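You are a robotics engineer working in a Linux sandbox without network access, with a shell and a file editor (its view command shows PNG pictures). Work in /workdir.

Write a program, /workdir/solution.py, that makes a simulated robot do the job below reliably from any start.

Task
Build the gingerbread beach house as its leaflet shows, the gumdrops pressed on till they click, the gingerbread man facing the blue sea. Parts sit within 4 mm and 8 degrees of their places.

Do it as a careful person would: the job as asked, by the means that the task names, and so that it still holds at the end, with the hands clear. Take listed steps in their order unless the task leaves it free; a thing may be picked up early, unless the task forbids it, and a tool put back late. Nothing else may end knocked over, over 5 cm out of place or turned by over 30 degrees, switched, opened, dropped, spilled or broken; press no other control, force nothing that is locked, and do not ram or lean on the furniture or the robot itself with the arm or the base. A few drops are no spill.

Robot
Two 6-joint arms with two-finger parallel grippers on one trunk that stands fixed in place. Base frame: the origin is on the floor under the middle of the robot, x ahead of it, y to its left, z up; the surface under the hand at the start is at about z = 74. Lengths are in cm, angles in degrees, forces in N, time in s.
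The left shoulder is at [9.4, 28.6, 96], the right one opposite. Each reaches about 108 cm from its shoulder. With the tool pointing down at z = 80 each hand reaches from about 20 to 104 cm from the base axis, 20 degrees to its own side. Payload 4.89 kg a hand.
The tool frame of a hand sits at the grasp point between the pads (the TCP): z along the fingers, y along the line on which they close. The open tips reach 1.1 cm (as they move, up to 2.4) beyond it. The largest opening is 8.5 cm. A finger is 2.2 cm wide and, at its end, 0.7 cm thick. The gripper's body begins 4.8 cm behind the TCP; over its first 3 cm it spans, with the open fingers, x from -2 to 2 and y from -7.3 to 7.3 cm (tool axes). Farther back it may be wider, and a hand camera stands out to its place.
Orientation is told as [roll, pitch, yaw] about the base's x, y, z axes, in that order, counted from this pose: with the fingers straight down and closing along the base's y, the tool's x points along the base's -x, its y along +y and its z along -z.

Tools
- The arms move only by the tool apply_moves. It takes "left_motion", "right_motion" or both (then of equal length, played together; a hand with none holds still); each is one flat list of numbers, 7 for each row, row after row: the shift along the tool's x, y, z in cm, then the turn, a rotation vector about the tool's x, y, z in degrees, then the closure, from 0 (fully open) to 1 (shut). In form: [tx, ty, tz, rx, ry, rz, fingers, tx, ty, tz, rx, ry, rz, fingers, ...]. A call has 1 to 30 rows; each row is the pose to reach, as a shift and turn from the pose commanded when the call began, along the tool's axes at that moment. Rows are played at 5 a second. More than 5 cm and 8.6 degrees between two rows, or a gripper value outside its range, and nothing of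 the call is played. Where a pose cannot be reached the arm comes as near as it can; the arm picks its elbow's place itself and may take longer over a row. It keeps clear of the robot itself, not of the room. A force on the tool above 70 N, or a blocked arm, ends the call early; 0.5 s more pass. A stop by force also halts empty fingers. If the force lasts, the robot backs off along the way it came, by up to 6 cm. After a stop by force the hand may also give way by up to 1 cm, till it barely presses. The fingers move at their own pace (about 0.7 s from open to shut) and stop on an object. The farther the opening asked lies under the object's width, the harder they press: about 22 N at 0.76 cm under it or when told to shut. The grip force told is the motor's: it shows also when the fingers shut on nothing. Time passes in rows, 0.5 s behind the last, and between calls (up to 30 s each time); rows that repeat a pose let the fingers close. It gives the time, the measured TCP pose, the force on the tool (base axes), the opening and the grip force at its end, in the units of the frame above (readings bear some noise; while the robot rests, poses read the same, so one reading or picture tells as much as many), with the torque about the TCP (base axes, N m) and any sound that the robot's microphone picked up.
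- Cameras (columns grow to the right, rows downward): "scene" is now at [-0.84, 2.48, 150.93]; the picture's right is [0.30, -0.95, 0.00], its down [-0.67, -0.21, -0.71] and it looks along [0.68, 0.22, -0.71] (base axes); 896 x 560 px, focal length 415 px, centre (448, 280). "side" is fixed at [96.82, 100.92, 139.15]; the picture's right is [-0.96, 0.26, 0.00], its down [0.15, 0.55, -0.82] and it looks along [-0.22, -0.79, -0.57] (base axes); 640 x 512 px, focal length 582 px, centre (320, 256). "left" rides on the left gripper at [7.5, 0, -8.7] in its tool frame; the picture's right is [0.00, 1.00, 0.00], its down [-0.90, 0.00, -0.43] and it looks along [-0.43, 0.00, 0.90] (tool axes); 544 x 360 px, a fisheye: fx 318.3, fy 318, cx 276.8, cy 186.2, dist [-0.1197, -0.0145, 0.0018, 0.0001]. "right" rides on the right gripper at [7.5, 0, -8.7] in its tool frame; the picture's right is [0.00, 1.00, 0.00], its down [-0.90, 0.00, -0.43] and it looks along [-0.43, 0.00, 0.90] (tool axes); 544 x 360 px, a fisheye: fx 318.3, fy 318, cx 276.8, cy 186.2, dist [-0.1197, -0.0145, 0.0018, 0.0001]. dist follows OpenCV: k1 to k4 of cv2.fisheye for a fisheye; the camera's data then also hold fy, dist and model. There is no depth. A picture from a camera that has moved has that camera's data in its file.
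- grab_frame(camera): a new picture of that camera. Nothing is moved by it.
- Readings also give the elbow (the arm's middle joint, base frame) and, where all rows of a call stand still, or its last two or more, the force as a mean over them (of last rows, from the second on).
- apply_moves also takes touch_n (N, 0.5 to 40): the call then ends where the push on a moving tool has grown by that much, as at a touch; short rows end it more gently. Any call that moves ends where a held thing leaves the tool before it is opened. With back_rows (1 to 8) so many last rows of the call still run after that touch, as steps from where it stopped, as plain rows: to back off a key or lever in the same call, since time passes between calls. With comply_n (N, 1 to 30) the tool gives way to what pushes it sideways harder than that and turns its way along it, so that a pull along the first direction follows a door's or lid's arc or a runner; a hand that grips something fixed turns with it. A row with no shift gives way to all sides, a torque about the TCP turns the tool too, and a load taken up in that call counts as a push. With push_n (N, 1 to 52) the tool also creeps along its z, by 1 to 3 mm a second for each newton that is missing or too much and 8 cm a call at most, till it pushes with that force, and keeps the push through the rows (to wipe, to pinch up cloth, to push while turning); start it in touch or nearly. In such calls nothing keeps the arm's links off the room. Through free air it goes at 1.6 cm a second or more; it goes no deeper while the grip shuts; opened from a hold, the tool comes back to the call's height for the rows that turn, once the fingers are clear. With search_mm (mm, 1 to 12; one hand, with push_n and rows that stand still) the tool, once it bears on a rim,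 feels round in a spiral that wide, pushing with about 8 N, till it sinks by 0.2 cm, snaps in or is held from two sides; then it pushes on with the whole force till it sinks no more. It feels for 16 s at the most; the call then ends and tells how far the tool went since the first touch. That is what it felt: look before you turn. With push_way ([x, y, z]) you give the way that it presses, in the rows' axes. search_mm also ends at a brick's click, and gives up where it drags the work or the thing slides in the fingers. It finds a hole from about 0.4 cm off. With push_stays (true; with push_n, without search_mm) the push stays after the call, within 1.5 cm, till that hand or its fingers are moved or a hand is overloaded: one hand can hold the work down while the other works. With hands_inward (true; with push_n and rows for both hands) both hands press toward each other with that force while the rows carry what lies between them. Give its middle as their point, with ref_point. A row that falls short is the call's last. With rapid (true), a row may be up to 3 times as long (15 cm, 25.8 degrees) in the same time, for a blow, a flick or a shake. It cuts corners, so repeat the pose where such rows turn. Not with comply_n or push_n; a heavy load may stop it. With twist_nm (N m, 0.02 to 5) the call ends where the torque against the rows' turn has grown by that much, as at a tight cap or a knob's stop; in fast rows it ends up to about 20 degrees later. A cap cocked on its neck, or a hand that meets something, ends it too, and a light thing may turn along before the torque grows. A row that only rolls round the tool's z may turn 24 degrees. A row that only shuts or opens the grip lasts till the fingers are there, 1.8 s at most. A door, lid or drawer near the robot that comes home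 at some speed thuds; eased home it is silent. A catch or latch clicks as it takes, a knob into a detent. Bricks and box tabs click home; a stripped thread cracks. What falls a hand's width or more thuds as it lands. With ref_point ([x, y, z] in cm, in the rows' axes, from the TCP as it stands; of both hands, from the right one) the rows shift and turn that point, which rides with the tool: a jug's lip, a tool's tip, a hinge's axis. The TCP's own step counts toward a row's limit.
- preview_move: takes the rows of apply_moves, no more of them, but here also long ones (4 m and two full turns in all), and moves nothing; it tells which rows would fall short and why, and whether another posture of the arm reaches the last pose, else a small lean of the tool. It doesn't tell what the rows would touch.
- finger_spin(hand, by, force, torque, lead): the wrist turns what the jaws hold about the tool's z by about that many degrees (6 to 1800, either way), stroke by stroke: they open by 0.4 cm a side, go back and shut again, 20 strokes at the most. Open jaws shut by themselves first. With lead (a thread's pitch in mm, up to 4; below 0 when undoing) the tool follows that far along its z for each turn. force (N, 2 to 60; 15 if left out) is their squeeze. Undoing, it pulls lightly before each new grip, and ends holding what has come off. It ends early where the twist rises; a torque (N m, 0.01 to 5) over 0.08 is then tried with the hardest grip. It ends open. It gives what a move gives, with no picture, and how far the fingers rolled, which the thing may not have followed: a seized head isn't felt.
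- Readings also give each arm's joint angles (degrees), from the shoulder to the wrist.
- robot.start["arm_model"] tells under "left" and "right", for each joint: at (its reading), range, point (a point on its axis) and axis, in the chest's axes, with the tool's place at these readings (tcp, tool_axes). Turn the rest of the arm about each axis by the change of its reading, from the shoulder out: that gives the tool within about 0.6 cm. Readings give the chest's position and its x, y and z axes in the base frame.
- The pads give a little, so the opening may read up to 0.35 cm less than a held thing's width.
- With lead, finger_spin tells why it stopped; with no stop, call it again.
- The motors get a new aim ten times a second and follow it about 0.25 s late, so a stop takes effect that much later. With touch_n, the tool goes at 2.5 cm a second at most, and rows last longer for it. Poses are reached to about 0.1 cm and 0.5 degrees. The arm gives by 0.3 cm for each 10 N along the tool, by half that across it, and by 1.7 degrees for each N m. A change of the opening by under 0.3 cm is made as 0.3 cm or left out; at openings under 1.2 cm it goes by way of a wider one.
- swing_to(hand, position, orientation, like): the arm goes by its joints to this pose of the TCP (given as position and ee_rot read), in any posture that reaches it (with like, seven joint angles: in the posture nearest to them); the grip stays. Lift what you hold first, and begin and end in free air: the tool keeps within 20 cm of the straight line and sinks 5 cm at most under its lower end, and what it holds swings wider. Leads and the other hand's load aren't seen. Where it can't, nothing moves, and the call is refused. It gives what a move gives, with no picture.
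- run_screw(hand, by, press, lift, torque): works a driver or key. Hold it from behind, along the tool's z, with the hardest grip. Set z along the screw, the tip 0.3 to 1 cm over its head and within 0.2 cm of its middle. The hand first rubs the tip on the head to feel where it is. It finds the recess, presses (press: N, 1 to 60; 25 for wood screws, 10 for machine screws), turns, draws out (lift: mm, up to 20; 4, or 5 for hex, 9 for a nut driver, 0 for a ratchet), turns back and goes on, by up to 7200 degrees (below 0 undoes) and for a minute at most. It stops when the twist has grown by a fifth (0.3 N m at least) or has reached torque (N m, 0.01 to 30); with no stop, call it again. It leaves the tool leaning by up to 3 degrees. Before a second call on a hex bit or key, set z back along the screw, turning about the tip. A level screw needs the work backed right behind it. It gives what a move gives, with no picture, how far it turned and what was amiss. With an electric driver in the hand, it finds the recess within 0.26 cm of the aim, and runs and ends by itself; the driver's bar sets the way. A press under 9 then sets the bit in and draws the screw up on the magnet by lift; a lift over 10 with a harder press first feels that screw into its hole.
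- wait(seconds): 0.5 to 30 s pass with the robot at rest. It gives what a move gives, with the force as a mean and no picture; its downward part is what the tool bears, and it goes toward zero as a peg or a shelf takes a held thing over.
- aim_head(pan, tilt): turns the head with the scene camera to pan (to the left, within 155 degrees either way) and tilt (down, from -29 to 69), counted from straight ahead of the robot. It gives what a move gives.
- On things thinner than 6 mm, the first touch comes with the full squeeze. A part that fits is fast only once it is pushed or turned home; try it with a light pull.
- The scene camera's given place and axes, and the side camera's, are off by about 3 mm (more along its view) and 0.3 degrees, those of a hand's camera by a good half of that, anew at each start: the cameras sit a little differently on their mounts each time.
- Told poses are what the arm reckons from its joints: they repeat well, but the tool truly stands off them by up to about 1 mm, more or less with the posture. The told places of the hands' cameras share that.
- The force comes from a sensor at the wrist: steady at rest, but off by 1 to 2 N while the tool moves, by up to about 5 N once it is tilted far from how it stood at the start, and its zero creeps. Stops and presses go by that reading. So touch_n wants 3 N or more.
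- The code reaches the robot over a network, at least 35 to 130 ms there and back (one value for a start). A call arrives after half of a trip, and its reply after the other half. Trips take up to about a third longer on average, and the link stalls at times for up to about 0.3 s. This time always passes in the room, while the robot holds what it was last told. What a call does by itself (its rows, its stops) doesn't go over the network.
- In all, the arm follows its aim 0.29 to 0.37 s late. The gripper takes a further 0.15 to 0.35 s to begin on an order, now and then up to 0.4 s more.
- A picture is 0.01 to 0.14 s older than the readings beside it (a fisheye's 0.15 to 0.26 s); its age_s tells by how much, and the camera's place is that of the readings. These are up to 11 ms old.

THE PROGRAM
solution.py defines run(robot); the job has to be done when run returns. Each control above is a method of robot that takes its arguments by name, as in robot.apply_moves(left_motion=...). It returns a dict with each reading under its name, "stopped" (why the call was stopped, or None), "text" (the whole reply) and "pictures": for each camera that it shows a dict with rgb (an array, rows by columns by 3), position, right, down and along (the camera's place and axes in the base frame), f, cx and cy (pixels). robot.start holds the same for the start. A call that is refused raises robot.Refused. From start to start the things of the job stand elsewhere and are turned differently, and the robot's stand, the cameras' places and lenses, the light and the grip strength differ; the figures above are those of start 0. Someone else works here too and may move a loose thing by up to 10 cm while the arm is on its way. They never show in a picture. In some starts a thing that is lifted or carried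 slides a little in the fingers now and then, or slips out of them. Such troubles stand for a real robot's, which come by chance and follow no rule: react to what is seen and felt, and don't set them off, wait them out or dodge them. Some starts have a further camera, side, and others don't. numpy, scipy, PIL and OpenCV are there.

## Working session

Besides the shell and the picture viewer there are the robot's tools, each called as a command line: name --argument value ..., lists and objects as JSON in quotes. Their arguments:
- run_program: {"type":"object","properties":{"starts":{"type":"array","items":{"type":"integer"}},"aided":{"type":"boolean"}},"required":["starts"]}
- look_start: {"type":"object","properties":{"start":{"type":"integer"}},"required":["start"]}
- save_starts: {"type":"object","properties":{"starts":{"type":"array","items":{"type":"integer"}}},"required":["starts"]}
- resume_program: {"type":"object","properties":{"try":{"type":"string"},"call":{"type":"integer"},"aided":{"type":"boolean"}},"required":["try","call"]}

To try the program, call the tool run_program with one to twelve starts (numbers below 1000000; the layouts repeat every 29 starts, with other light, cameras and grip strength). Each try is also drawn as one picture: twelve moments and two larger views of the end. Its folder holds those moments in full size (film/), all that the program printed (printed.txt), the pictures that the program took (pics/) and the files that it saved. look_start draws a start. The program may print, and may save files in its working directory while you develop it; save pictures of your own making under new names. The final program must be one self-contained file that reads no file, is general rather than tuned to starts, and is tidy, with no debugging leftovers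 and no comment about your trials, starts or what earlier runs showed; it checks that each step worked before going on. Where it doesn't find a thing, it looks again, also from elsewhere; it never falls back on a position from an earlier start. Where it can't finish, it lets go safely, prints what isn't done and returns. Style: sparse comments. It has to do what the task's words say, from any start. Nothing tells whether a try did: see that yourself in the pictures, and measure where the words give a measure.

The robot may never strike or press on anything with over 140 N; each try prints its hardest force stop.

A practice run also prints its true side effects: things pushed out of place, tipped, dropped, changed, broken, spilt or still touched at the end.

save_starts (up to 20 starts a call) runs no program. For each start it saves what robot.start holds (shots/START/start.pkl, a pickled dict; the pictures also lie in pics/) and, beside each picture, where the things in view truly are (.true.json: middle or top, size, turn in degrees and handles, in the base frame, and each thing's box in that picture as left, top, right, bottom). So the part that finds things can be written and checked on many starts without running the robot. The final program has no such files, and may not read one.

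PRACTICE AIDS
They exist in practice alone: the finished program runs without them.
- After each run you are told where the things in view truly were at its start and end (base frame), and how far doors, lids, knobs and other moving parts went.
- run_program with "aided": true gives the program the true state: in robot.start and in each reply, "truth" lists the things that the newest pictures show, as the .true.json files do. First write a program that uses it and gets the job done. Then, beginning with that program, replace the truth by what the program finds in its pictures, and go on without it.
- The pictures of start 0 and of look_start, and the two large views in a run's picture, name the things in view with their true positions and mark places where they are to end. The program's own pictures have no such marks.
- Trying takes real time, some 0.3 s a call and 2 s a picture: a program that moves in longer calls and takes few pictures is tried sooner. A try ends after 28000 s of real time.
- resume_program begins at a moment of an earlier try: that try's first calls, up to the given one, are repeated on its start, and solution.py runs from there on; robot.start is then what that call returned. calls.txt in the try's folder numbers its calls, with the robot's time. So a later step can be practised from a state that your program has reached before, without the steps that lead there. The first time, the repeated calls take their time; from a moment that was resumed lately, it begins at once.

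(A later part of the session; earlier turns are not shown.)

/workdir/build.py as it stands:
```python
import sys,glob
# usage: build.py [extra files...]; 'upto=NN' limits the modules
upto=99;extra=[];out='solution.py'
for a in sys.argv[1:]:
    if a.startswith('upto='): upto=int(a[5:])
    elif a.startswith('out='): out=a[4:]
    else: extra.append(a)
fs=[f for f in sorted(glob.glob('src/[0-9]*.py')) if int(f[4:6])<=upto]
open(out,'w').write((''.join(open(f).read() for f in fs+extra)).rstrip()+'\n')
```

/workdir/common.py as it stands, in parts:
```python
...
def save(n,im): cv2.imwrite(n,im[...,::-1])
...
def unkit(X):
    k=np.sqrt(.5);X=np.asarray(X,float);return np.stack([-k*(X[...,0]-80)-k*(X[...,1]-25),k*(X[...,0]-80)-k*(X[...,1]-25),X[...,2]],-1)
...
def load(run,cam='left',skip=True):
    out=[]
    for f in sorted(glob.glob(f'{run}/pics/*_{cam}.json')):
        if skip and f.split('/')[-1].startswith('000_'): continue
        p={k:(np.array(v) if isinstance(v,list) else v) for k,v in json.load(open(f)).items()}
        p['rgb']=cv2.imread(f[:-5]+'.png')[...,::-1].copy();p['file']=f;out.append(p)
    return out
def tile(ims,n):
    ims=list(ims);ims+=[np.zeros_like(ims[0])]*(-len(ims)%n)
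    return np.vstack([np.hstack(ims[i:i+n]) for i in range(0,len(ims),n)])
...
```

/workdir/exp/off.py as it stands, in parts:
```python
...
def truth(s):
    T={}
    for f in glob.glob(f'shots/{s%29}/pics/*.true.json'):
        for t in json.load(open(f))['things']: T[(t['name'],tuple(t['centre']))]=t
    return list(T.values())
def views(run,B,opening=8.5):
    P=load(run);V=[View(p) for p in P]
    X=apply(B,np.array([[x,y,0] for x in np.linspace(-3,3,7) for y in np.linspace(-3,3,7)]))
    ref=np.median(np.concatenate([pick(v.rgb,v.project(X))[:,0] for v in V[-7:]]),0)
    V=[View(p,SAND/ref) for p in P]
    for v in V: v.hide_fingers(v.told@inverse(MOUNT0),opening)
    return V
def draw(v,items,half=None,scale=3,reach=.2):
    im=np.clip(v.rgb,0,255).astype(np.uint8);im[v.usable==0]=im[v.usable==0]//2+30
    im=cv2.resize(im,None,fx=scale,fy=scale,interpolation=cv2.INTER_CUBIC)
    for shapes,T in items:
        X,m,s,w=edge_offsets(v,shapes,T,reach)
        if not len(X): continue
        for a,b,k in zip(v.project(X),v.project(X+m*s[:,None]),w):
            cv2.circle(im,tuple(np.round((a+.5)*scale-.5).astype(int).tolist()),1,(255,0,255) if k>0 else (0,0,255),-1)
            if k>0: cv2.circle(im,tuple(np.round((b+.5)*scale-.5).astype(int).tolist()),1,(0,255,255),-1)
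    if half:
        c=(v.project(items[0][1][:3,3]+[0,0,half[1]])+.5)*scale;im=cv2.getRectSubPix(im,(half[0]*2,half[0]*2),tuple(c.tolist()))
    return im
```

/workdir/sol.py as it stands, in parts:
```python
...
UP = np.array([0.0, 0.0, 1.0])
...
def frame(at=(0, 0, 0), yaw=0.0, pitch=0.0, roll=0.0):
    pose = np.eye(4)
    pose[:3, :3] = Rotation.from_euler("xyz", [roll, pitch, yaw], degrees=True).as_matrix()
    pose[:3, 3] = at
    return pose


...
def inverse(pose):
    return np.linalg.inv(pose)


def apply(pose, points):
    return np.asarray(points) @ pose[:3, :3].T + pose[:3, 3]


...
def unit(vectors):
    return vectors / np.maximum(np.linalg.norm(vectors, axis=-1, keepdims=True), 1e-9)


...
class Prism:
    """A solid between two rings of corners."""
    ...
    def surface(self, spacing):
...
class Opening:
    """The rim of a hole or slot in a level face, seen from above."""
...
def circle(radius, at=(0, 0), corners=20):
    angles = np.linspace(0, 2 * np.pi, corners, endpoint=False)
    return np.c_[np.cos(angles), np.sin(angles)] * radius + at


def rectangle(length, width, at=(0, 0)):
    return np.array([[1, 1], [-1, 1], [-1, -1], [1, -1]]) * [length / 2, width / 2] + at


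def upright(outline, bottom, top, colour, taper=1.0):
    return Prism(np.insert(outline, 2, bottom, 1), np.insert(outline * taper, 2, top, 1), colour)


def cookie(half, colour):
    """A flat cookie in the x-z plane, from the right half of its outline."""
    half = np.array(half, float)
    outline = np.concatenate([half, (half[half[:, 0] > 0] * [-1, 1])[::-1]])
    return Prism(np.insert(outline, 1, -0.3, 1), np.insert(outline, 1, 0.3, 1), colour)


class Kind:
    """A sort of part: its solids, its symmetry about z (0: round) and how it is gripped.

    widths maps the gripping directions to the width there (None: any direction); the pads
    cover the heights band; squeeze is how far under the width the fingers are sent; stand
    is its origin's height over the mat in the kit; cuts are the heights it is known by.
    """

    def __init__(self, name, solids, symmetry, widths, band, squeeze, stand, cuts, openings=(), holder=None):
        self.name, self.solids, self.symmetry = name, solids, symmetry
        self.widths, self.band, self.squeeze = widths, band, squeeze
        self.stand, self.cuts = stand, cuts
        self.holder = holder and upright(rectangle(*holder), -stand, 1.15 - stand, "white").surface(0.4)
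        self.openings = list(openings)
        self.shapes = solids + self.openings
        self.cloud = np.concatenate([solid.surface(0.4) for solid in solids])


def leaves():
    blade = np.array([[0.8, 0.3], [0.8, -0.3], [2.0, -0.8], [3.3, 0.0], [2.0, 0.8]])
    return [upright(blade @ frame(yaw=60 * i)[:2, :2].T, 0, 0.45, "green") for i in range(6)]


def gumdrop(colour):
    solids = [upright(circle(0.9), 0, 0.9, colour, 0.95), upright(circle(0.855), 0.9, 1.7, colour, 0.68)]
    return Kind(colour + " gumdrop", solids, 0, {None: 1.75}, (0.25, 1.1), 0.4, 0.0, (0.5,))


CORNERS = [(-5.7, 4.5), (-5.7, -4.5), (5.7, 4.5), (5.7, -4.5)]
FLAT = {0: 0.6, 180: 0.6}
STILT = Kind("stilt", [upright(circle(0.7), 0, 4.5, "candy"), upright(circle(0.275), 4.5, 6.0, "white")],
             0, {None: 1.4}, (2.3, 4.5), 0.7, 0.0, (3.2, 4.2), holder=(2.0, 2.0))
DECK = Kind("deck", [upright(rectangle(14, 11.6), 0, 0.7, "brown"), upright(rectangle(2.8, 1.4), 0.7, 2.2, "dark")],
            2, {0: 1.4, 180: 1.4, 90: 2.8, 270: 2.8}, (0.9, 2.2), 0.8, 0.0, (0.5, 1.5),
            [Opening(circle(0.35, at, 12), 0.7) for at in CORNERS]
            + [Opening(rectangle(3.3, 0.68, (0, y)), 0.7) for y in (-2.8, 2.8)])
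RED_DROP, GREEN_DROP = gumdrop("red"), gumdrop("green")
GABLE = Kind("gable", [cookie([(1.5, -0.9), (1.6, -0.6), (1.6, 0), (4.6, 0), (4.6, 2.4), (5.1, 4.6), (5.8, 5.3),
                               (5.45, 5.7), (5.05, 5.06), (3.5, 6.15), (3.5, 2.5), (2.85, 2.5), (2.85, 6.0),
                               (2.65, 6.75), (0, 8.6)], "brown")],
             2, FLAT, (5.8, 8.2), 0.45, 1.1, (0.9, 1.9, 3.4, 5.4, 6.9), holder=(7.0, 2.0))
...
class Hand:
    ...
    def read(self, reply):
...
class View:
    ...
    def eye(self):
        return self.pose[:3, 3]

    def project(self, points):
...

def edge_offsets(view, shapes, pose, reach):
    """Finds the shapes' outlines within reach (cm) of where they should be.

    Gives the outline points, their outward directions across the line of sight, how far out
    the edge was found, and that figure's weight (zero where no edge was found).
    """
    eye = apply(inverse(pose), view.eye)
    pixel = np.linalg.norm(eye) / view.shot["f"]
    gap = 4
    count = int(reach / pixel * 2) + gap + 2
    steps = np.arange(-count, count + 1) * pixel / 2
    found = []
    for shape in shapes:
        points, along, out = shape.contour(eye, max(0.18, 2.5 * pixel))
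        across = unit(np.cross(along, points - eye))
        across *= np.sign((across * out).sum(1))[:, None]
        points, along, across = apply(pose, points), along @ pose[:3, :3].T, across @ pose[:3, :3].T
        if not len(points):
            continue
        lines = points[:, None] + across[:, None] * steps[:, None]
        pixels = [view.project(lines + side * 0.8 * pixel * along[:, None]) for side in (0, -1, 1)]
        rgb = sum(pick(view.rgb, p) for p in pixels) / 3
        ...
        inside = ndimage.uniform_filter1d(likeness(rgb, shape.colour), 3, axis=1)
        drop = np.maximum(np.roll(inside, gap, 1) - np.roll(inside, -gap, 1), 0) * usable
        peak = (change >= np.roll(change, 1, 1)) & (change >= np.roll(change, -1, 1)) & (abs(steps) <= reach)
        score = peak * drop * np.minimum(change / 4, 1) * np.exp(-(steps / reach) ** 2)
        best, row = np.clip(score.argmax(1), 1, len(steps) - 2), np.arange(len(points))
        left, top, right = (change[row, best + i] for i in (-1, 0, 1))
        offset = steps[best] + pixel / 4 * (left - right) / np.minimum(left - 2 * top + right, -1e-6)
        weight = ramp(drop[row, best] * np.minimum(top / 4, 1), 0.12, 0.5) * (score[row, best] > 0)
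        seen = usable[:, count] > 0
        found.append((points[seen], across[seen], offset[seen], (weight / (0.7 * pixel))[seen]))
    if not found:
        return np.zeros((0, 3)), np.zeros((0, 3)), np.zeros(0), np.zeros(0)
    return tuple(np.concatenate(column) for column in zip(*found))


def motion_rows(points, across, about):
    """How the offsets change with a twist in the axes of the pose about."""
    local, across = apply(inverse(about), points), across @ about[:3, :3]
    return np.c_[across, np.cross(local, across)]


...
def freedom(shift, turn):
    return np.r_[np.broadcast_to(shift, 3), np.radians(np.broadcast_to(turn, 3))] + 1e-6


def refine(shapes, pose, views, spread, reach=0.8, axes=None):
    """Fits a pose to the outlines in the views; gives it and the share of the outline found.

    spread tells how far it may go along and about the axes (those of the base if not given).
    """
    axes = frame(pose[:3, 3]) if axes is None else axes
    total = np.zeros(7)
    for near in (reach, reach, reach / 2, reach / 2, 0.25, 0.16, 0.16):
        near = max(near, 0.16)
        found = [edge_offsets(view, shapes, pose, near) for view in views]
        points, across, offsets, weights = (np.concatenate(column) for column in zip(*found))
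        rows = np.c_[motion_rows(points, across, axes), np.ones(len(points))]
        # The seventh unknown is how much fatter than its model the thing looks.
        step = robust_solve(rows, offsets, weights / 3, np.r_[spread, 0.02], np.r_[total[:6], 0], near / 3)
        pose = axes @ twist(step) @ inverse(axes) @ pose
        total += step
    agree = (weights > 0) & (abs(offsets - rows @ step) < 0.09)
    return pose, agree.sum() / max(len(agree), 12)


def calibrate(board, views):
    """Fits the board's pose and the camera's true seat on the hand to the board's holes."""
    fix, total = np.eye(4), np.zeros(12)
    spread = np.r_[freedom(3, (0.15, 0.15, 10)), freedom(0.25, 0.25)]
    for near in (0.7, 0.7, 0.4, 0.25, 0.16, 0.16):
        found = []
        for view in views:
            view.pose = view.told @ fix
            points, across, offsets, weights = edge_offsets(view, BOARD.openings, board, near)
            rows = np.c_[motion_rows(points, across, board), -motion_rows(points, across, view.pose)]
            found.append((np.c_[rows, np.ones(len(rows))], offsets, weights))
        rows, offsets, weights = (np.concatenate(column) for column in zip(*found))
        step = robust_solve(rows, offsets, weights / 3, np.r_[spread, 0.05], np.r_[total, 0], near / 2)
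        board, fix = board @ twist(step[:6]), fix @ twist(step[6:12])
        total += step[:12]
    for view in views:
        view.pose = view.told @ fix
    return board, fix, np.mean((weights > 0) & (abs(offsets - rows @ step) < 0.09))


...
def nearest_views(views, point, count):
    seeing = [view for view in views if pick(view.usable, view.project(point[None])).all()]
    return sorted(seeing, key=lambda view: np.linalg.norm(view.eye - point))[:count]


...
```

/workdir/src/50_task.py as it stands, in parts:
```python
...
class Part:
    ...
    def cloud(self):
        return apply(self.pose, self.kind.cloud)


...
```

resume_program --try "009_start127" --call 178

```text
start 127: the program ran to its end; ended at 365 s after 26 calls; force stops 0; side effects: none; picture: runs/011_start127/film.png
truly, at the start (base frame, cm): candy stilt middle [59.9, 22.8, 77.9], turned -135.0 degrees; candy stilt middle [56.5, 19.4, 77.9], turned -135.0 degrees; candy stilt middle [53.1, 16.1, 77.9], turned -135.0 degrees; candy stilt middle [49.7, 12.7, 77.9], turned -135.0 degrees; gingerbread deck middle [108.7, 39.1, 76.0], turned -52.0 degrees; gingerbread gable middle [100.5, 44.5, 79.8], turned -135.0 degrees; gingerbread wall middle [94.0, 51.0, 77.6], turned -135.0 degrees; gingerbread roof middle [81.9, 40.3, 75.8], turned -135.0 degrees; gingerbread gable middle [97.2, 47.7, 79.8], turned -135.0 degrees; gingerbread wall middle [90.7, 54.2, 77.6], turned -135.0 degrees; gingerbread roof middle [71.6, 37.0, 75.8], turned -114.0 degrees; ridge candy middle [87.1, 45.5, 76.2], turned -135.0 degrees; palm trunk middle [61.3, 3.0, 81.6], turned -135.0 degrees; palm top middle [71.3, 8.3, 75.6], turned -14.0 degrees; cookie surfboard middle [62.6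, 15.9, 78.6], turned -135.0 degrees; gingerbread man middle [56.4, 9.8, 78.3], turned -135.0 degrees
truly, at the end (base frame, cm): candy stilt middle [83.3, 21.5, 78.3], turned -123.0 degrees; candy stilt middle [91.4, 29.5, 78.3], turned -134.0 degrees; candy stilt middle [89.7, 15.2, 78.3], turned -134.0 degrees; gingerbread deck middle [90.5, 22.3, 80.8], turned -136.0 degrees; gingerbread gable middle [100.5, 44.5, 79.8], turned -135.0 degrees; gingerbread wall middle [94.0, 51.0, 77.6], turned -135.0 degrees; gingerbread roof middle [81.9, 40.3, 75.8], turned -135.0 degrees; gingerbread gable middle [97.2, 47.7, 79.8], turned -135.0 degrees; gingerbread wall middle [90.7, 54.2, 77.6], turned -135.0 degrees; gingerbread roof middle [71.6, 37.0, 75.8], turned -114.0 degrees; ridge candy middle [87.1, 45.5, 76.2], turned -135.0 degrees; palm trunk middle [61.3, 3.0, 81.6], turned -135.0 degrees; palm top middle [71.3, 8.3, 75.6], turned -14.0 degrees; cookie surfboard middle [62.6, 15.9, 78.6], turned -135.0 degrees; gingerbread man middle [56.4, 9.8, 78.3], turned -135.0 degrees; red gumdrop middle [64.0, 30.1, 75.7], turned -117.0 degrees
touch 1.26 [-0.5 -0.4  1.8] 0.0 stopped in row 9 (left hand): the force on the tool changed by as much as was asked; the commanded pose now lies on the row's line, as far along as the tool got {'stopped in row 9 (left hand)': "the force on the tool changed by as much as was asked; the commanded pose now lies on the row's line, as far along as the tool got"} stopped in row 9 (left hand): the force on the tool changed by as much as was asked; the c 22
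6 1.22 [-0.67 -0.35  4.49] 0.0 None {} head pan, tilt: [19.0, 44.5] 23
9 1.22 [-0.76 -0.34  8.3 ] 0.0 None {} head pan, tilt: [19.0, 44.5] 23
12 1.16 [-0.89 -0.25 11.07] 0.0 None {} head pan, tilt: [19.0, 44.5] 23
16 1.07 [-0.9  -0.13 14.34] 0.0 None {'heard': 'snap'} heard: snap 24
20 1.09 [-1.14 -0.39 18.89] 0.0 None {} head pan, tilt: [19.0, 44.5] 23
25 1.08 [-1.5  -0.12 23.7 ] 0.0 None {} head pan, tilt: [19.0, 44.5] 23
30 1.07 [-1.830e+00  2.000e-02  2.924e+01] 0.0 None {} head pan, tilt: [19.0, 44.5] 23
40 1.08 [-2.43  0.14 37.79] 0.0 None {} head pan, tilt: [19.0, 44.5] 23
grip 0.01 [-0.58 -0.62  0.5 ] 1.59 None {} head pan, tilt: [19.0, 44.5] 23
pull 0.1 [-0.75 -0.6   0.49] 1.59 None {} head pan, tilt: [19.0, 44.5] 23
pull 0.18 [-0.88 -0.58  0.35] 1.59 None {} head pan, tilt: [19.0, 44.5] 23
pull 0.26 [-0.93 -0.59 -0.32] 1.59 None {} head pan, tilt: [19.0, 44.5] 23
pull 0.34 [-0.92 -0.55 -0.56] 1.59 None {} head pan, tilt: [19.0, 44.5] 23
pull 0.47 [-1.   -0.52 -0.63] 1.59 None {} head pan, tilt: [19.0, 44.5] 23
```

```bash
cd /workdir && cat exp/t2.py; python3 -c "
import sys;sys.path.insert(0,'exp')
from off import *
for s in range(29):
    T=truth(s);print(s,[(t['name'][-6:],t['yaw'],t['tilt']) for t in T if 'man' in t['name']],[(t['name'][-7:],np.round(unkit(t['centre']),1).tolist(),t['tilt']) for t in T if t['tilt'] or 'gum' in t['name']])
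"
```

```text
from off import *
cal=pickle.load(open('exp/cal.pkl','rb'))
NM={'stilt':'stilt','deck':'deck','gable':'gable','wall':'wall','roof':'roof','ridge':'ridge','palm trunk':'trunk','palm top':'palm top','gingerbread man':'bread man','surfboard':'surf'}
R={}
for s in map(int,sys.argv[1:]):
    B,fix=cal[s];t=time.time()
    sc=View(load(f'runs/008_start{s}','scene')[0])
    S0=Slices([sc],frame((75,20,0)),100,120,.5);(q,B0),*r=S0.find_standing(BOARD,74.9,2);print(np.round(unkit(np.c_[S0.mat(74.9),[0]*4])[:,:2]).tolist(),[round(x[0],2) for x in r],end=' ')
    print(s,'board',round(q,2),np.round(B0[:3,3]-B[:3,3],1),heading(B0),round(time.time()-t,1))
    V=views(f'runs/008_start{s}',B)
    for v in V: v.pose=v.told@fix
    S=Slices(V[:20],B@frame((4,-9,0)),80,46);S.exclude(apply(B,BOARD.cloud));T=truth(s);M=S.mat(74.9);S.free[outside_by(M,S.points)>6]=0;found=[]
    for kind,n in ((DECK,1),(ROOF,2),(PALM,1),(GABLE,2),(WALL,2),(SURFBOARD,1),(TRUNK,1),(MAN,1),(STILT,4),(RIDGE,1),(RED_DROP,2),(GREEN_DROP,2)):
        C=[]
        for q,P in S.find_standing(kind,B[2,3]-1.6,n+3):
            P1,a=refine(kind.shapes,P,nearest_views(V,P[:3,3]+UP*kind.cuts[-1],8),freedom((1,1,.5),(0,0,5)),.5);C.append((q*a,q,a,P1))
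        C.sort(key=lambda c:-c[0]);R.setdefault(kind.name,[[],[],[]])[1].append(C[n][:3] if len(C)>n else (0,0,0))
        for _,q,a,P1 in C[:n]:
            R[kind.name][0].append((q*a,q,a));P=P1
            S.exclude(apply(P,kind.cloud))
            found.append((kind,P1))
            if kind.name in NM:
                t_=min([x for x in T if NM[kind.name] in x['name']],key=lambda x:np.linalg.norm(np.array(x['centre'][:2])-P[:2,3]))
                per=360/kind.symmetry if kind.symmetry else 1e-9;dy=(heading(P1)-t_['yaw']-90*(kind in(ROOF,RIDGE))+per/2)%per-per/2
                e=[*(P1[:2,3]-t_['centre'][:2]),P1[2,3]-B[2,3]+1.6-kind.stand,dy,a]
                if np.hypot(*e[:2])>.3 or abs(dy)>2: print('  !!',kind.name,round(q,2),np.round(e,2))
            else: e=[0,0,P1[2,3]-B[2,3]+1.6,0,a]
            R[kind.name][2].append(e)
    pickle.dump([(k.name,P) for k,P in found],open(f'exp/found{s}.pkl','wb'))
for k,(a,b,e) in R.items(): print(k,np.round(np.min(a,0),2),np.round(np.max(b,0),2),np.round(np.median(e,0),2),np.round(np.std(e,0),2))
0 [('ad man', -135.0, 0)] []
1 [('ad man', -135.0, 0)] []
2 [('ad man', -135.0, 0)] []
3 [('ad man', -135.0, 0)] []
4 [('ad man', -135.0, 0)] []
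5 [('ad man', -135.0, 0)] []
6 [('ad man', -135.0, 0)] []
7 [('ad man', -135.0, 0)] []
8 [('ad man', -135.0, 0)] []
9 [('ad man', -135.0, 0)] []
10 [('ad man', -135.0, 0)] []
11 [('ad man', -135.0, 0)] []
12 [('ad man', -135.0, 0)] [('ad roof', [-11.5, -17.2, 75.8], 16)]
13 [('ad man', -135.0, 0)] []
14 [('ad man', -135.0, 0)] []
15 [('ad man', -135.0, 0)] []
16 [('ad man', -135.0, 0)] []
17 [('ad man', -135.0, 0)] []
18 [('ad man', -135.0, 0)] []
19 [('ad man', -135.0, 0)] []
20 [('ad man', -135.0, 0)] []
21 [('ad man', -135.0, 0)] []
22 [('ad man', -135.0, 0)] []
23 [('ad man', -135.0, 0)] []
24 [('ad man', -135.0, 0)] []
25 [('ad man', -135.0, 0)] []
26 [('ad man', -135.0, 0)] []
27 [('ad man', -135.0, 0)] []
28 [('ad man', -135.0, 0)] []
```

```bash
cd /workdir && python3 build.py out=sol.py upto=40 && cat > exp/t5.py <<'E'
from off import *
cal=pickle.load(open('exp/cal.pkl','rb'));ims=[]
for s in range(116,128):
    B,fix=cal[s];F=pickle.load(open(f'exp/found{s}.pkl','rb'));V=None
    for n,P in F:
        if 'gum' not in n: continue
        if P[2,3]>B[2,3]-1.6-.15 and abs(P[2,3]-B[2,3]+1.6)<.12: continue
        if V is None:
            V=views(f'runs/008_start{s}',B)
            for v in V: v.pose=v.told@fix
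        print(s,n,np.round(unkit(P[:3,3]),1),np.round(P[:3,3],1))
        for v in nearest_views(V,P[:3,3]+.8*UP,4):
            c=v.project(P[:3,3]+.8*UP);ims.append(cv2.resize(cv2.getRectSubPix(np.clip(v.rgb,0,255).astype(np.uint8),(60,60),tuple(c.tolist())),None,fx=3.3,fy=3.3,interpolation=cv2.INTER_CUBIC))
        while len(ims)%4: ims.append(ims[0]*0)
save('v/a.png',tile(ims,8))
E
python3 exp/t5.py
```

```text
116 red gumdrop [ 11.  -17.6  74.6] [59.7 29.7 74.6]
117 red gumdrop [ 34.3 -11.2  74.2] [47.9  8.7 74.2]
118 green gumdrop [-13.7 -17.7  74.6] [77.2 47.3 74.6]
121 red gumdrop [-19.9 -18.4  74.2] [81.1 52.1 74.2]
124 green gumdrop [ 12.5 -18.3  74.3] [58.2 29.1 74.3]
126 red gumdrop [-24.1 -18.4  74.3] [84.  55.1 74.3]
127 red gumdrop [  7.8 -14.9  75.1] [64.  30.1 75.1]
```

View /workdir/v/a.png

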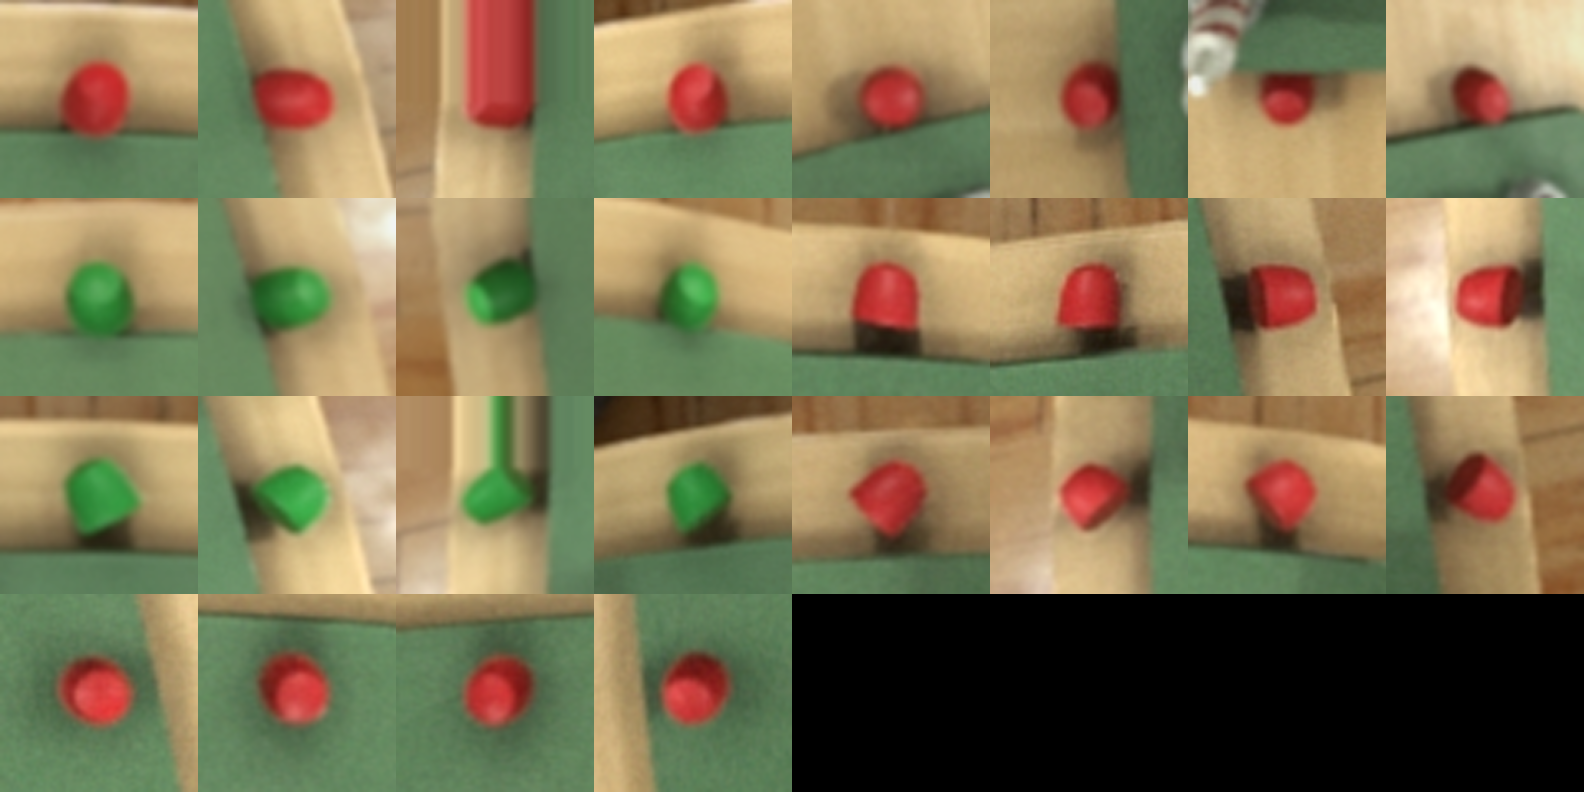

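```bash
cd /workdir && cp -r src src_v1 && python3 - <<'E'
import re
s=open('src/10_models.py').read()
head=s[:s.index('class Kind:')]
tail='''class Kind:
    """A sort of part: its solids, its symmetry about z (0: round) and how it is gripped.

    widths maps the gripping directions to the width there (None: any direction); the pads
    cover the heights band; squeeze is how far under the width the fingers are sent; stand
    is its origin's height over the mat in the kit; cuts are the heights it is known by;
    flank is the height and width at which it is gripped when it has fallen over.
    """

    def __init__(self, name, solids, symmetry, widths, band, squeeze, stand, cuts, openings=(), holder=None, flank=None):
        self.name, self.solids, self.symmetry = name, solids, symmetry
        self.widths, self.band, self.squeeze = widths, band, squeeze
        self.stand, self.cuts, self.flank = stand, cuts, flank
        self.holder = holder and upright(rectangle(*holder), -stand, HOLDER - stand, "white").surface(0.4)
        self.openings = list(openings)
        self.shapes = solids + self.openings
        self.cloud = np.concatenate([solid.surface(0.4) for solid in solids])
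        low, high = self.cloud.min(0), self.cloud.max(0)
        self.middle, self.top, self.girth = (low + high) / 2, high[2], high[1]
        self.topples = high[2] - low[2] > 1.5 * high[1]

    def lying(self):
        """The ways it can lie on level ground other than upright."""
        sides = (90, -90) if self.symmetry == 1 else (90,)
        return [frame((0, 0, self.girth), roll=side) @ frame(-self.middle) for side in sides if self.topples]


class Step:
    """A step of the leaflet: a part's place on the board and the kind of part that carries it.

    rim is how far over its place the part meets its hole or pin (0: it just rests there);
    drop is how far over its place the fingers have to let it go.
    """

    def __init__(self, kind, place, base, rim, drop=0.0):
        self.kind, self.place, self.base, self.rim, self.drop = kind, place, base, rim, drop


def leaves():
    blade = np.array([[0.8, 0.3], [0.8, -0.3], [2.0, -0.8], [3.3, 0.0], [2.0, 0.8]])
    return [upright(blade @ frame(yaw=60 * i)[:2, :2].T, 0, 0.45, "green") for i in range(6)]


def gumdrop(colour):
    solids = [upright(circle(0.9), 0, 0.9, colour, 0.92), upright(circle(0.83), 0.9, 1.7, colour, 0.68)]
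    return Kind(colour + " gumdrop", solids, 0, {None: 1.75}, (0.25, 1.1), 0.45, 0.0, (0.5,), flank=(2.05, 1.75))


HOLDER, MAT = 1.15, 0.9
CORNERS = [(-5.7, 4.5), (-5.7, -4.5), (5.7, 4.5), (5.7, -4.5)]
FLAT = {0: 0.6, 180: 0.6}
STILT = Kind("stilt", [upright(circle(0.7), 0, 4.5, "candy"), upright(circle(0.275), 4.5, 6.0, "white")],
             0, {None: 1.4}, (2.3, 4.5), 0.7, 0.0, (3.2, 4.2), holder=(2.0, 2.0), flank=(4.1, 1.4))
DECK = Kind("deck", [upright(rectangle(14, 11.6), 0, 0.6, "brown"), upright(rectangle(2.8, 1.4), 0.6, 2.2, "dark")],
            2, {0: 1.4, 180: 1.4, 90: 2.8, 270: 2.8}, (0.85, 2.2), 0.8, 0.0, (0.5, 1.5),
            [Opening(circle(0.35, at, 12), 0.6) for at in CORNERS]
            + [Opening(rectangle(3.3, 0.68, (0, y)), 0.6) for y in (-2.8, 2.8)])
RED_DROP, GREEN_DROP = gumdrop("red"), gumdrop("green")
GABLE = Kind("gable", [cookie([(1.5, -0.9), (1.6, -0.6), (1.6, 0), (4.6, 0), (4.6, 2.4), (5.1, 4.6), (5.8, 5.3),
                               (5.45, 5.7), (5.05, 5.06), (3.5, 6.15), (3.5, 2.5), (2.85, 2.5), (2.85, 6.0),
                               (2.65, 6.75), (0, 8.6)], "brown")],
             2, FLAT, (5.8, 8.2), 0.45, 1.1, (0.9, 1.9, 3.4, 5.4, 6.9), holder=(7.0, 2.0))
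WALL = Kind("wall", [cookie([(2.35, 0), (2.45, 0.5), (2.45, 2.5), (3.15, 2.5), (3.15, 0.5), (3.25, 0), (4.2, 0),
                             (4.2, 5.5)], "brown")],
            2, FLAT, (3.4, 5.5), 0.45, 0.0, (3.0, 4.0, 5.0), holder=(4.2, 2.0))
ROOF = Kind("roof", [upright(rectangle(8.8, 5.9), 0, 0.5, "iced"), upright(circle(0.8), 0.5, 1.9, "yellow")],
            2, {None: 1.6}, (0.7, 1.9), 0.6, 0.0, (0.45, 1.3))
RIDGE = Kind("ridge", [Prism(np.insert(circle(0.45), 0, -4.4, 1), np.insert(circle(0.45), 0, 4.4, 1), "mint")],
             2, {0: 0.9, 180: 0.9}, (-0.5, 0.45), 0.28, 1.3, (0.0,), holder=(7.0, 1.8))
RIDGE.holder = RIDGE.holder[abs(RIDGE.holder[:, 0]) > 2.2]
RIDGE.topples = False
TRUNK = Kind("palm trunk", [upright(circle(0.6), 0, 12.2, "bark"), upright(circle(0.275), 12.2, 13.4, "white")],
             0, {None: 1.2}, (8.8, 12.2), 0.6, 0.0, (3.0, 5.0, 8.0, 9.0, 11.0), holder=(1.9, 1.9), flank=(9.5, 1.2))
PALM = Kind("palm top", leaves() + [upright(circle(0.87), 0, 1.5, "dark")], 6, {None: 1.7}, (0.65, 1.5), 0.42,
            0.0, (0.4, 1.3), [Opening(circle(0.35, corners=12), 1.5)])
MAN = Kind("gingerbread man", [cookie([(0.8, -0.9), (0.9, 0), (1.55, 0), (1.5, 0.5), (0.9, 2.3), (1.0, 2.7), (1.9, 2.65),
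                                       (2.2, 3.0), (2.0, 3.55), (0.65, 3.95), (0.95, 4.4), (0.95, 4.95), (0.55, 5.45),
                                       (0, 5.6)], "brown")],
           1, FLAT, (3.2, 5.4), 0.45, 1.1, (0.9, 1.9, 3.2, 4.7), holder=(3.6, 1.9), flank=(4.85, 1.9))
SURFBOARD = Kind("surfboard", [cookie([(0.65, 0), (0.85, 1.35), (1.15, 2.85), (1.3, 3.85), (1.2, 4.85), (0.95, 5.85),
                                       (0.5, 6.85), (0, 7.5)], "blue")],
                 2, FLAT, (4.6, 7.0), 0.45, 0.0, (2.0, 3.0, 4.0, 5.0), holder=(3.4, 1.9), flank=(4.1, 2.6))

# The board's frame: under the middle of the house, on the sand; the sea lies toward -y.
PALM_HOLE, MAN_SLOT, SURF_SLOT = (12.6, 2.6), (13.4, -4.4), (9.6, -6.8)
SOCKET, FLOOR, APEX, PITCH = 1.2, 3.9, 12.5, 35.0
BOARD = Kind("board", [upright(rectangle(24.8, 14.2, (3.6, 0.9)), -1.6, 0, "sand"),
                       upright(rectangle(23.6, 2.0, (3.6, -7.4)), -1.6, 0, "blue")], 1, {}, None, 0, 1.6, (0.0,),
             [Opening(circle(0.74, at), 0) for at in CORNERS] + [Opening(circle(0.64, PALM_HOLE), 0)]
             + [Opening(rectangle(1.9, 0.68, MAN_SLOT), 0), Opening(rectangle(1.7, 0.68, SURF_SLOT), 0)])


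def roof_place(side):
    return frame((0, 0, APEX), 90 * side) @ frame(roll=PITCH) @ frame((0, -3.2, 0))


STEPS = (
    [Step(STILT, frame((*at, -SOCKET)), BOARD, SOCKET) for at in CORNERS]
    + [Step(DECK, frame((0, 0, FLOOR - 0.6)), BOARD, 1.5)]
    + [Step(RED_DROP if at[1] < 0 else GREEN_DROP, frame((*at, FLOOR)), DECK, 0.9) for at in CORNERS]
    + [Step(GABLE, frame((0, y, FLOOR)), DECK, 0.9) for y in (2.8, -2.8)]
    + [Step(WALL, frame((x, 0, FLOOR), 90), DECK, 6.6) for x in (-3.2, 3.2)]
    + [Step(ROOF, roof_place(side), DECK, 0) for side in (-1, 1)]
    + [Step(RIDGE, frame((0, 0, APEX + 0.5), 90), DECK, 0, drop=0.4)]
    + [Step(TRUNK, frame((*PALM_HOLE, -SOCKET)), BOARD, SOCKET), Step(PALM, frame((*PALM_HOLE, 11.0), 30), TRUNK, 1.2)]
    + [Step(MAN, frame((*MAN_SLOT, 0)), BOARD, 0.9), Step(SURFBOARD, frame((*SURF_SLOT, -SOCKET)), BOARD, SOCKET)]
)


'''
open('src/10_models.py','w').write(head+tail)

s=open('src/30_vision.py').read()
s=s.replace('''    Gives the outline points, their outward directions across the line of sight, how far out
    the edge was found, and that figure's weight (zero where no edge was found).
''','''    Gives the outline points, their outward directions across the line of sight, how far out
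    the edge was found, that figure's weight (zero where no edge was found), and whether the
    point tells nothing because both its sides have the shape's colour.
''')
s=s.replace('''def edge_offsets(view, shapes, pose, reach):
    """Finds the shapes' outlines within reach (cm) of where they should be.
''','''def edge_offsets(view, shapes, pose, reach, floor=0.0):
    """Finds the shapes' outlines, above the height floor, within reach (cm) of where they should be.
''')
s=s.replace('''        seen = usable[:, count] > 0
        found.append((points[seen], across[seen], offset[seen], (weight / (0.7 * pixel))[seen]))
    if not found:
        return np.zeros((0, 3)), np.zeros((0, 3)), np.zeros(0), np.zeros(0)
''','''        blind = np.minimum(inside[:, count - gap], inside[:, count + gap]) > (2 if shape.colour == "shade" else 0.5)
        seen = (usable[:, count] > 0) & (points[:, 2] > floor)
        found.append([column[seen] for column in (points, across, offset, weight * seen / (0.7 * pixel), blind)])
''')
s=s.replace("weight * seen / (0.7","weight / (0.7")
s=s.replace('''    found = []
    for shape in shapes:
        points, along, out''','''    found = [(np.zeros((0, 3)), np.zeros((0, 3)), np.zeros(0), np.zeros(0), np.zeros(0, bool))]
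    for shape in shapes:
        points, along, out''')
s=s.replace("def refine(shapes, pose, views, spread, reach=0.8, axes=None):","def refine(shapes, pose, views, spread, reach=0.8, axes=None, floor=0.0):")
s=s.replace("found = [edge_offsets(view, shapes, pose, near) for view in views]\n        points, across, offsets, weights =","found = [edge_offsets(view, shapes, pose, near, floor) for view in views]\n        points, across, offsets, weights, blind =")
s=s.replace("    return pose, agree.sum() / max(len(agree), 12)","    return pose, agree.sum() / max((agree | ~blind).sum(), 0.3 * len(agree), 12)")
s=s.replace("points, across, offsets, weights = edge_offsets(view, BOARD.openings, board, near)","points, across, offsets, weights, _ = edge_offsets(view, BOARD.openings, board, near)")
open('src/30_vision.py','w').write(s)
E
sed -i 's/X,m,s,w=edge_offsets(v,shapes,T,reach)/X,m,s,w,bl=edge_offsets(v,shapes,T,reach)/; s/for a,b,k in zip(v.project(X),v.project(X+m\*s\[:,None\]),w):/for a,b,k,z in zip(v.project(X),v.project(X+m*s[:,None]),w,bl):/; s/(255,0,255) if k>0 else (0,0,255)/(255,0,255) if k>0 else (255,255,255) if z else (0,0,255)/' exp/off.py
python3 build.py out=sol.py upto=40 && cat > exp/t6.py <<'E'
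from off import *
cal=pickle.load(open('exp/cal.pkl','rb'));ims=[]
K={'red gumdrop':RED_DROP,'green gumdrop':GREEN_DROP}
for s in (116,117,118,121,124,126,127):
    B,fix=cal[s];F=pickle.load(open(f'exp/found{s}.pkl','rb'))
    V=views(f'runs/008_start{s}',B)
    for v in V: v.pose=v.told@fix
    for n,P in F:
        if 'gum' not in n: continue
        k=K[n];c=apply(P,k.middle);near=nearest_views(V,c,6);t=time.time();R=[]
        for tilt,yaw in [(0,0)]+[(t_,y) for t_ in (35,90) for y in range(0,360,45)]:
            G=frame(c,yaw,tilt)@frame(-k.middle)
            Q,a=refine(k.shapes,G,near,freedom(1,15 if tilt else .1),.5,frame(c));R.append((a,tilt,yaw,Q))
        up=R[0][0];R.sort(key=lambda r:-r[0]);Q=R[0][3]
        ang=lambda Q:(round(np.degrees(np.arccos(Q[2,2]))),round(np.degrees(np.arctan2(Q[1,2],Q[0,2]))))
        print(s,n[:3],round(up,2),[(round(float(r[0]),2),ang(r[3])) for r in R[:4]],'low',round(apply(Q,k.cloud)[:,2].min()-B[2,3]+1.6,2),round(time.time()-t,1))
        if Q[2,2]<.95: ims+=[draw(v,[(k.shapes,Q)],(100,.0),5) for v in near[:4]]
save('v/a.png',tile(ims,8))
E
python3 exp/t6.py
```

```text
116 red 0.82 [(0.83, (3, 149)), (0.83, (6, 124)), (0.82, (0, 75)), (0.82, (8, 99))] low 0.06 1.3
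116 red 0.59 [(0.76, (29, 121)), (0.75, (23, 118)), (0.75, (29, 128)), (0.74, (27, 134))] low -0.79 1.3
116 gre 0.83 [(0.83, (0, 143)), (0.81, (5, 44)), (0.81, (8, 116)), (0.81, (2, -30))] low 0.08 1.3
116 gre 0.72 [(0.72, (0, -27)), (0.72, (9, -45)), (0.71, (11, -89)), (0.71, (13, 63))] low 0.05 1.2
117 red 0.74 [(0.76, (2, 119)), (0.75, (2, -120)), (0.75, (3, 26)), (0.75, (2, -166))] low 0.04 1.3
117 red 0.66 [(0.66, (0, -159)), (0.64, (6, -72)), (0.63, (7, 101)), (0.61, (9, -139))] low -0.81 1.2
117 gre 0.79 [(0.79, (0, -180)), (0.77, (4, -167)), (0.77, (7, 160)), (0.77, (4, -30))] low 0.11 1.3
117 gre 0.73 [(0.74, (9, 63)), (0.73, (0, 34)), (0.72, (10, 111)), (0.72, (6, -39))] low -0.08 1.3
118 red 0.74 [(0.75, (4, -164)), (0.74, (3, -117)), (0.74, (6, 144)), (0.74, (0, 135))] low 0.08 1.3
118 red 0.79 [(0.79, (5, -89)), (0.79, (7, 4)), (0.79, (0, 163)), (0.79, (6, -51))] low 0.04 1.3
118 gre 0.73 [(0.79, (11, 121)), (0.79, (10, 130)), (0.78, (9, 95)), (0.77, (10, 105))] low -0.08 1.3
118 gre 0.63 [(0.71, (13, 127)), (0.69, (27, 142)), (0.68, (26, 147)), (0.68, (8, 161))] low -0.68 1.2
121 red 0.85 [(0.86, (6, 131)), (0.86, (4, -159)), (0.86, (5, 173)), (0.85, (0, 145))] low -0.06 1.3
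121 red 0.74 [(0.78, (93, 128)), (0.74, (6, -64)), (0.74, (0, -133)), (0.73, (11, -119))] low -0.95 1.5
121 gre 0.84 [(0.85, (1, 172)), (0.84, (4, -25)), (0.84, (0, 53)), (0.83, (10, 32))] low 0.03 1.4
121 gre 0.66 [(0.72, (9, 15)), (0.71, (12, 75)), (0.71, (10, -11)), (0.69, (10, -26))] low -0.17 1.4
124 red 0.88 [(0.88, (3, 1)), (0.88, (0, -13)), (0.88, (3, 22)), (0.88, (3, -15))] low 0.06 1.4
124 red 0.8 [(0.8, (0, -148)), (0.8, (6, -60)), (0.78, (4, 25)), (0.78, (4, 104))] low 0.08 1.3
124 gre 0.77 [(0.77, (0, -66)), (0.75, (9, -9)), (0.74, (6, -67)), (0.74, (10, 32))] low 0.12 1.4
124 gre 0.64 [(0.66, (15, -124)), (0.65, (94, 166)), (0.65, (93, 163)), (0.64, (11, -145))] low -0.7 1.3
126 red 0.83 [(0.87, (7, 54)), (0.86, (2, 79)), (0.86, (9, 43)), (0.86, (10, 34))] low 0.05 1.4
126 red 0.64 [(0.75, (89, 88)), (0.67, (87, 96)), (0.67, (20, 133)), (0.67, (40, -93))] low -0.99 1.3
126 gre 0.73 [(0.74, (13, 83)), (0.73, (0, 153)), (0.71, (12, 39)), (0.71, (14, 59))] low -0.09 1.3
126 gre 0.6 [(0.67, (12, 40)), (0.67, (15, 128)), (0.63, (9, 18)), (0.63, (18, 173))] low -0.25 1.2
127 red 0.89 [(0.89, (0, -89)), (0.89, (3, 114)), (0.89, (3, 41)), (0.88, (4, -4))] low 0.17 1.3
127 red 0.83 [(0.85, (8, -116)), (0.84, (7, -143)), (0.84, (7, -101)), (0.84, (3, -67))] low 0.04 1.4
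127 gre 0.84 [(0.86, (10, 142)), (0.86, (8, 100)), (0.86, (6, 59)), (0.84, (0, 47))] low -0.05 1.7
127 gre 0.74 [(0.74, (0, 88)), (0.71, (5, -95)), (0.7, (4, -34)), (0.69, (11, 124))] low 0.08 2.1
```

View /workdir/v/a.png

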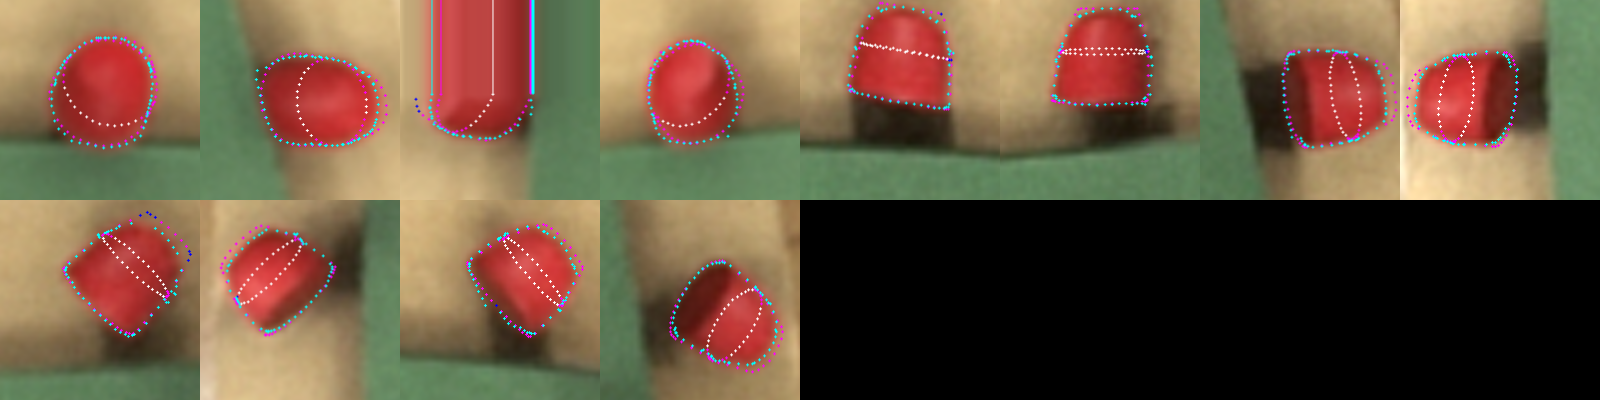

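```bash
cd /workdir && cat > exp/t7.py <<'E'
from off import *
from scipy.optimize import least_squares
cal=pickle.load(open('exp/cal.pkl','rb'));D=[]
for s,ang in ((121,(93,128)),(126,(89,88)),(124,(94,166)),(116,(29,121)),(127,None),(124,None)):
    B,fix=cal[s];F=pickle.load(open(f'exp/found{s}.pkl','rb'))
    V=views(f'runs/008_start{s}',B)
    for v in V: v.pose=v.told@fix
    G=[(n,P) for n,P in F if 'gum' in n];G.sort(key=lambda g:g[1][2,3]);n,P=G[0] if ang else G[-1]
    c=apply(P,[0,0,.8]);a=ang or (0,0)
    D.append([n.split()[0],frame(c,a[1],a[0])@frame((0,0,-.8)),nearest_views(V,c,8),ang])
Zs=lambda p:[0,.55*p[4],.82*p[4],p[4]]
def solids(p,col): z=Zs(p);return [upright(circle(p[i]),z[i],z[i+1],col,p[i+1]/p[i]) for i in range(3)]
p=np.array([.9,.83,.68,.45,1.6])
for it in range(8):
    rows=[];rhs=[]
    for j,d in enumerate(D):
        col,P,near,ang=d;S=solids(p,col)
        d[1]=P=refine(S,P,near,freedom(1,15 if ang else .1),.3,frame(apply(P,[0,0,.8])))[0]
        for v in near:
            X,m,o,w,bl=edge_offsets(v,S,P,.2);ok=(w>0)&~bl&(abs(o)<.15)
            L=apply(inverse(P),X[ok]);M=m[ok]@P[:3,:3];rad=unit(L*[1,1,0]);z=Zs(p)
            A=np.zeros((ok.sum(),5+6*len(D)))
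            for i in range(4): A[:,i]=np.interp(L[:,2],z,np.eye(4)[i])*(M*rad).sum(1)
            A[:,4]=M[:,2]*L[:,2]/p[4];A[:,5+6*j:11+6*j]=motion_rows(X[ok],m[ok],P)
            if not ang: A[:,8+6*j:11+6*j]=0
            rows.append(A);rhs.append(o[ok])
    A=np.vstack(rows);b=np.concatenate(rhs);x=np.linalg.lstsq(np.r_[A,.3*np.eye(A.shape[1])],np.r_[b,np.zeros(A.shape[1])],rcond=None)[0];p=p+x[:5]
print(np.round(p,3),np.round(Zs(p),2),b.std(),[(round(np.degrees(np.arccos(d[1][2,2]))),round(apply(d[1],np.concatenate([s.rings.reshape(-1,3) for s in solids(p,'red')]))[:,2].min(),2)) for d in D])
save('v/a.png',tile([draw(v,[(solids(p,d[0]),d[1])],(100,.0),5) for d in D[:4] for v in d[2][:4]],8))
E
python3 exp/t7.py
```

```text
[0.846 0.86  0.694 0.135 1.718] [0.   0.95 1.41 1.72] 0.051790210295585185 [(94, np.float64(73.94)), (91, np.float64(74.0)), (95, np.float64(74.06)), (35, np.float64(73.97)), (0, np.float64(74.98)), (0, np.float64(74.97))]
```

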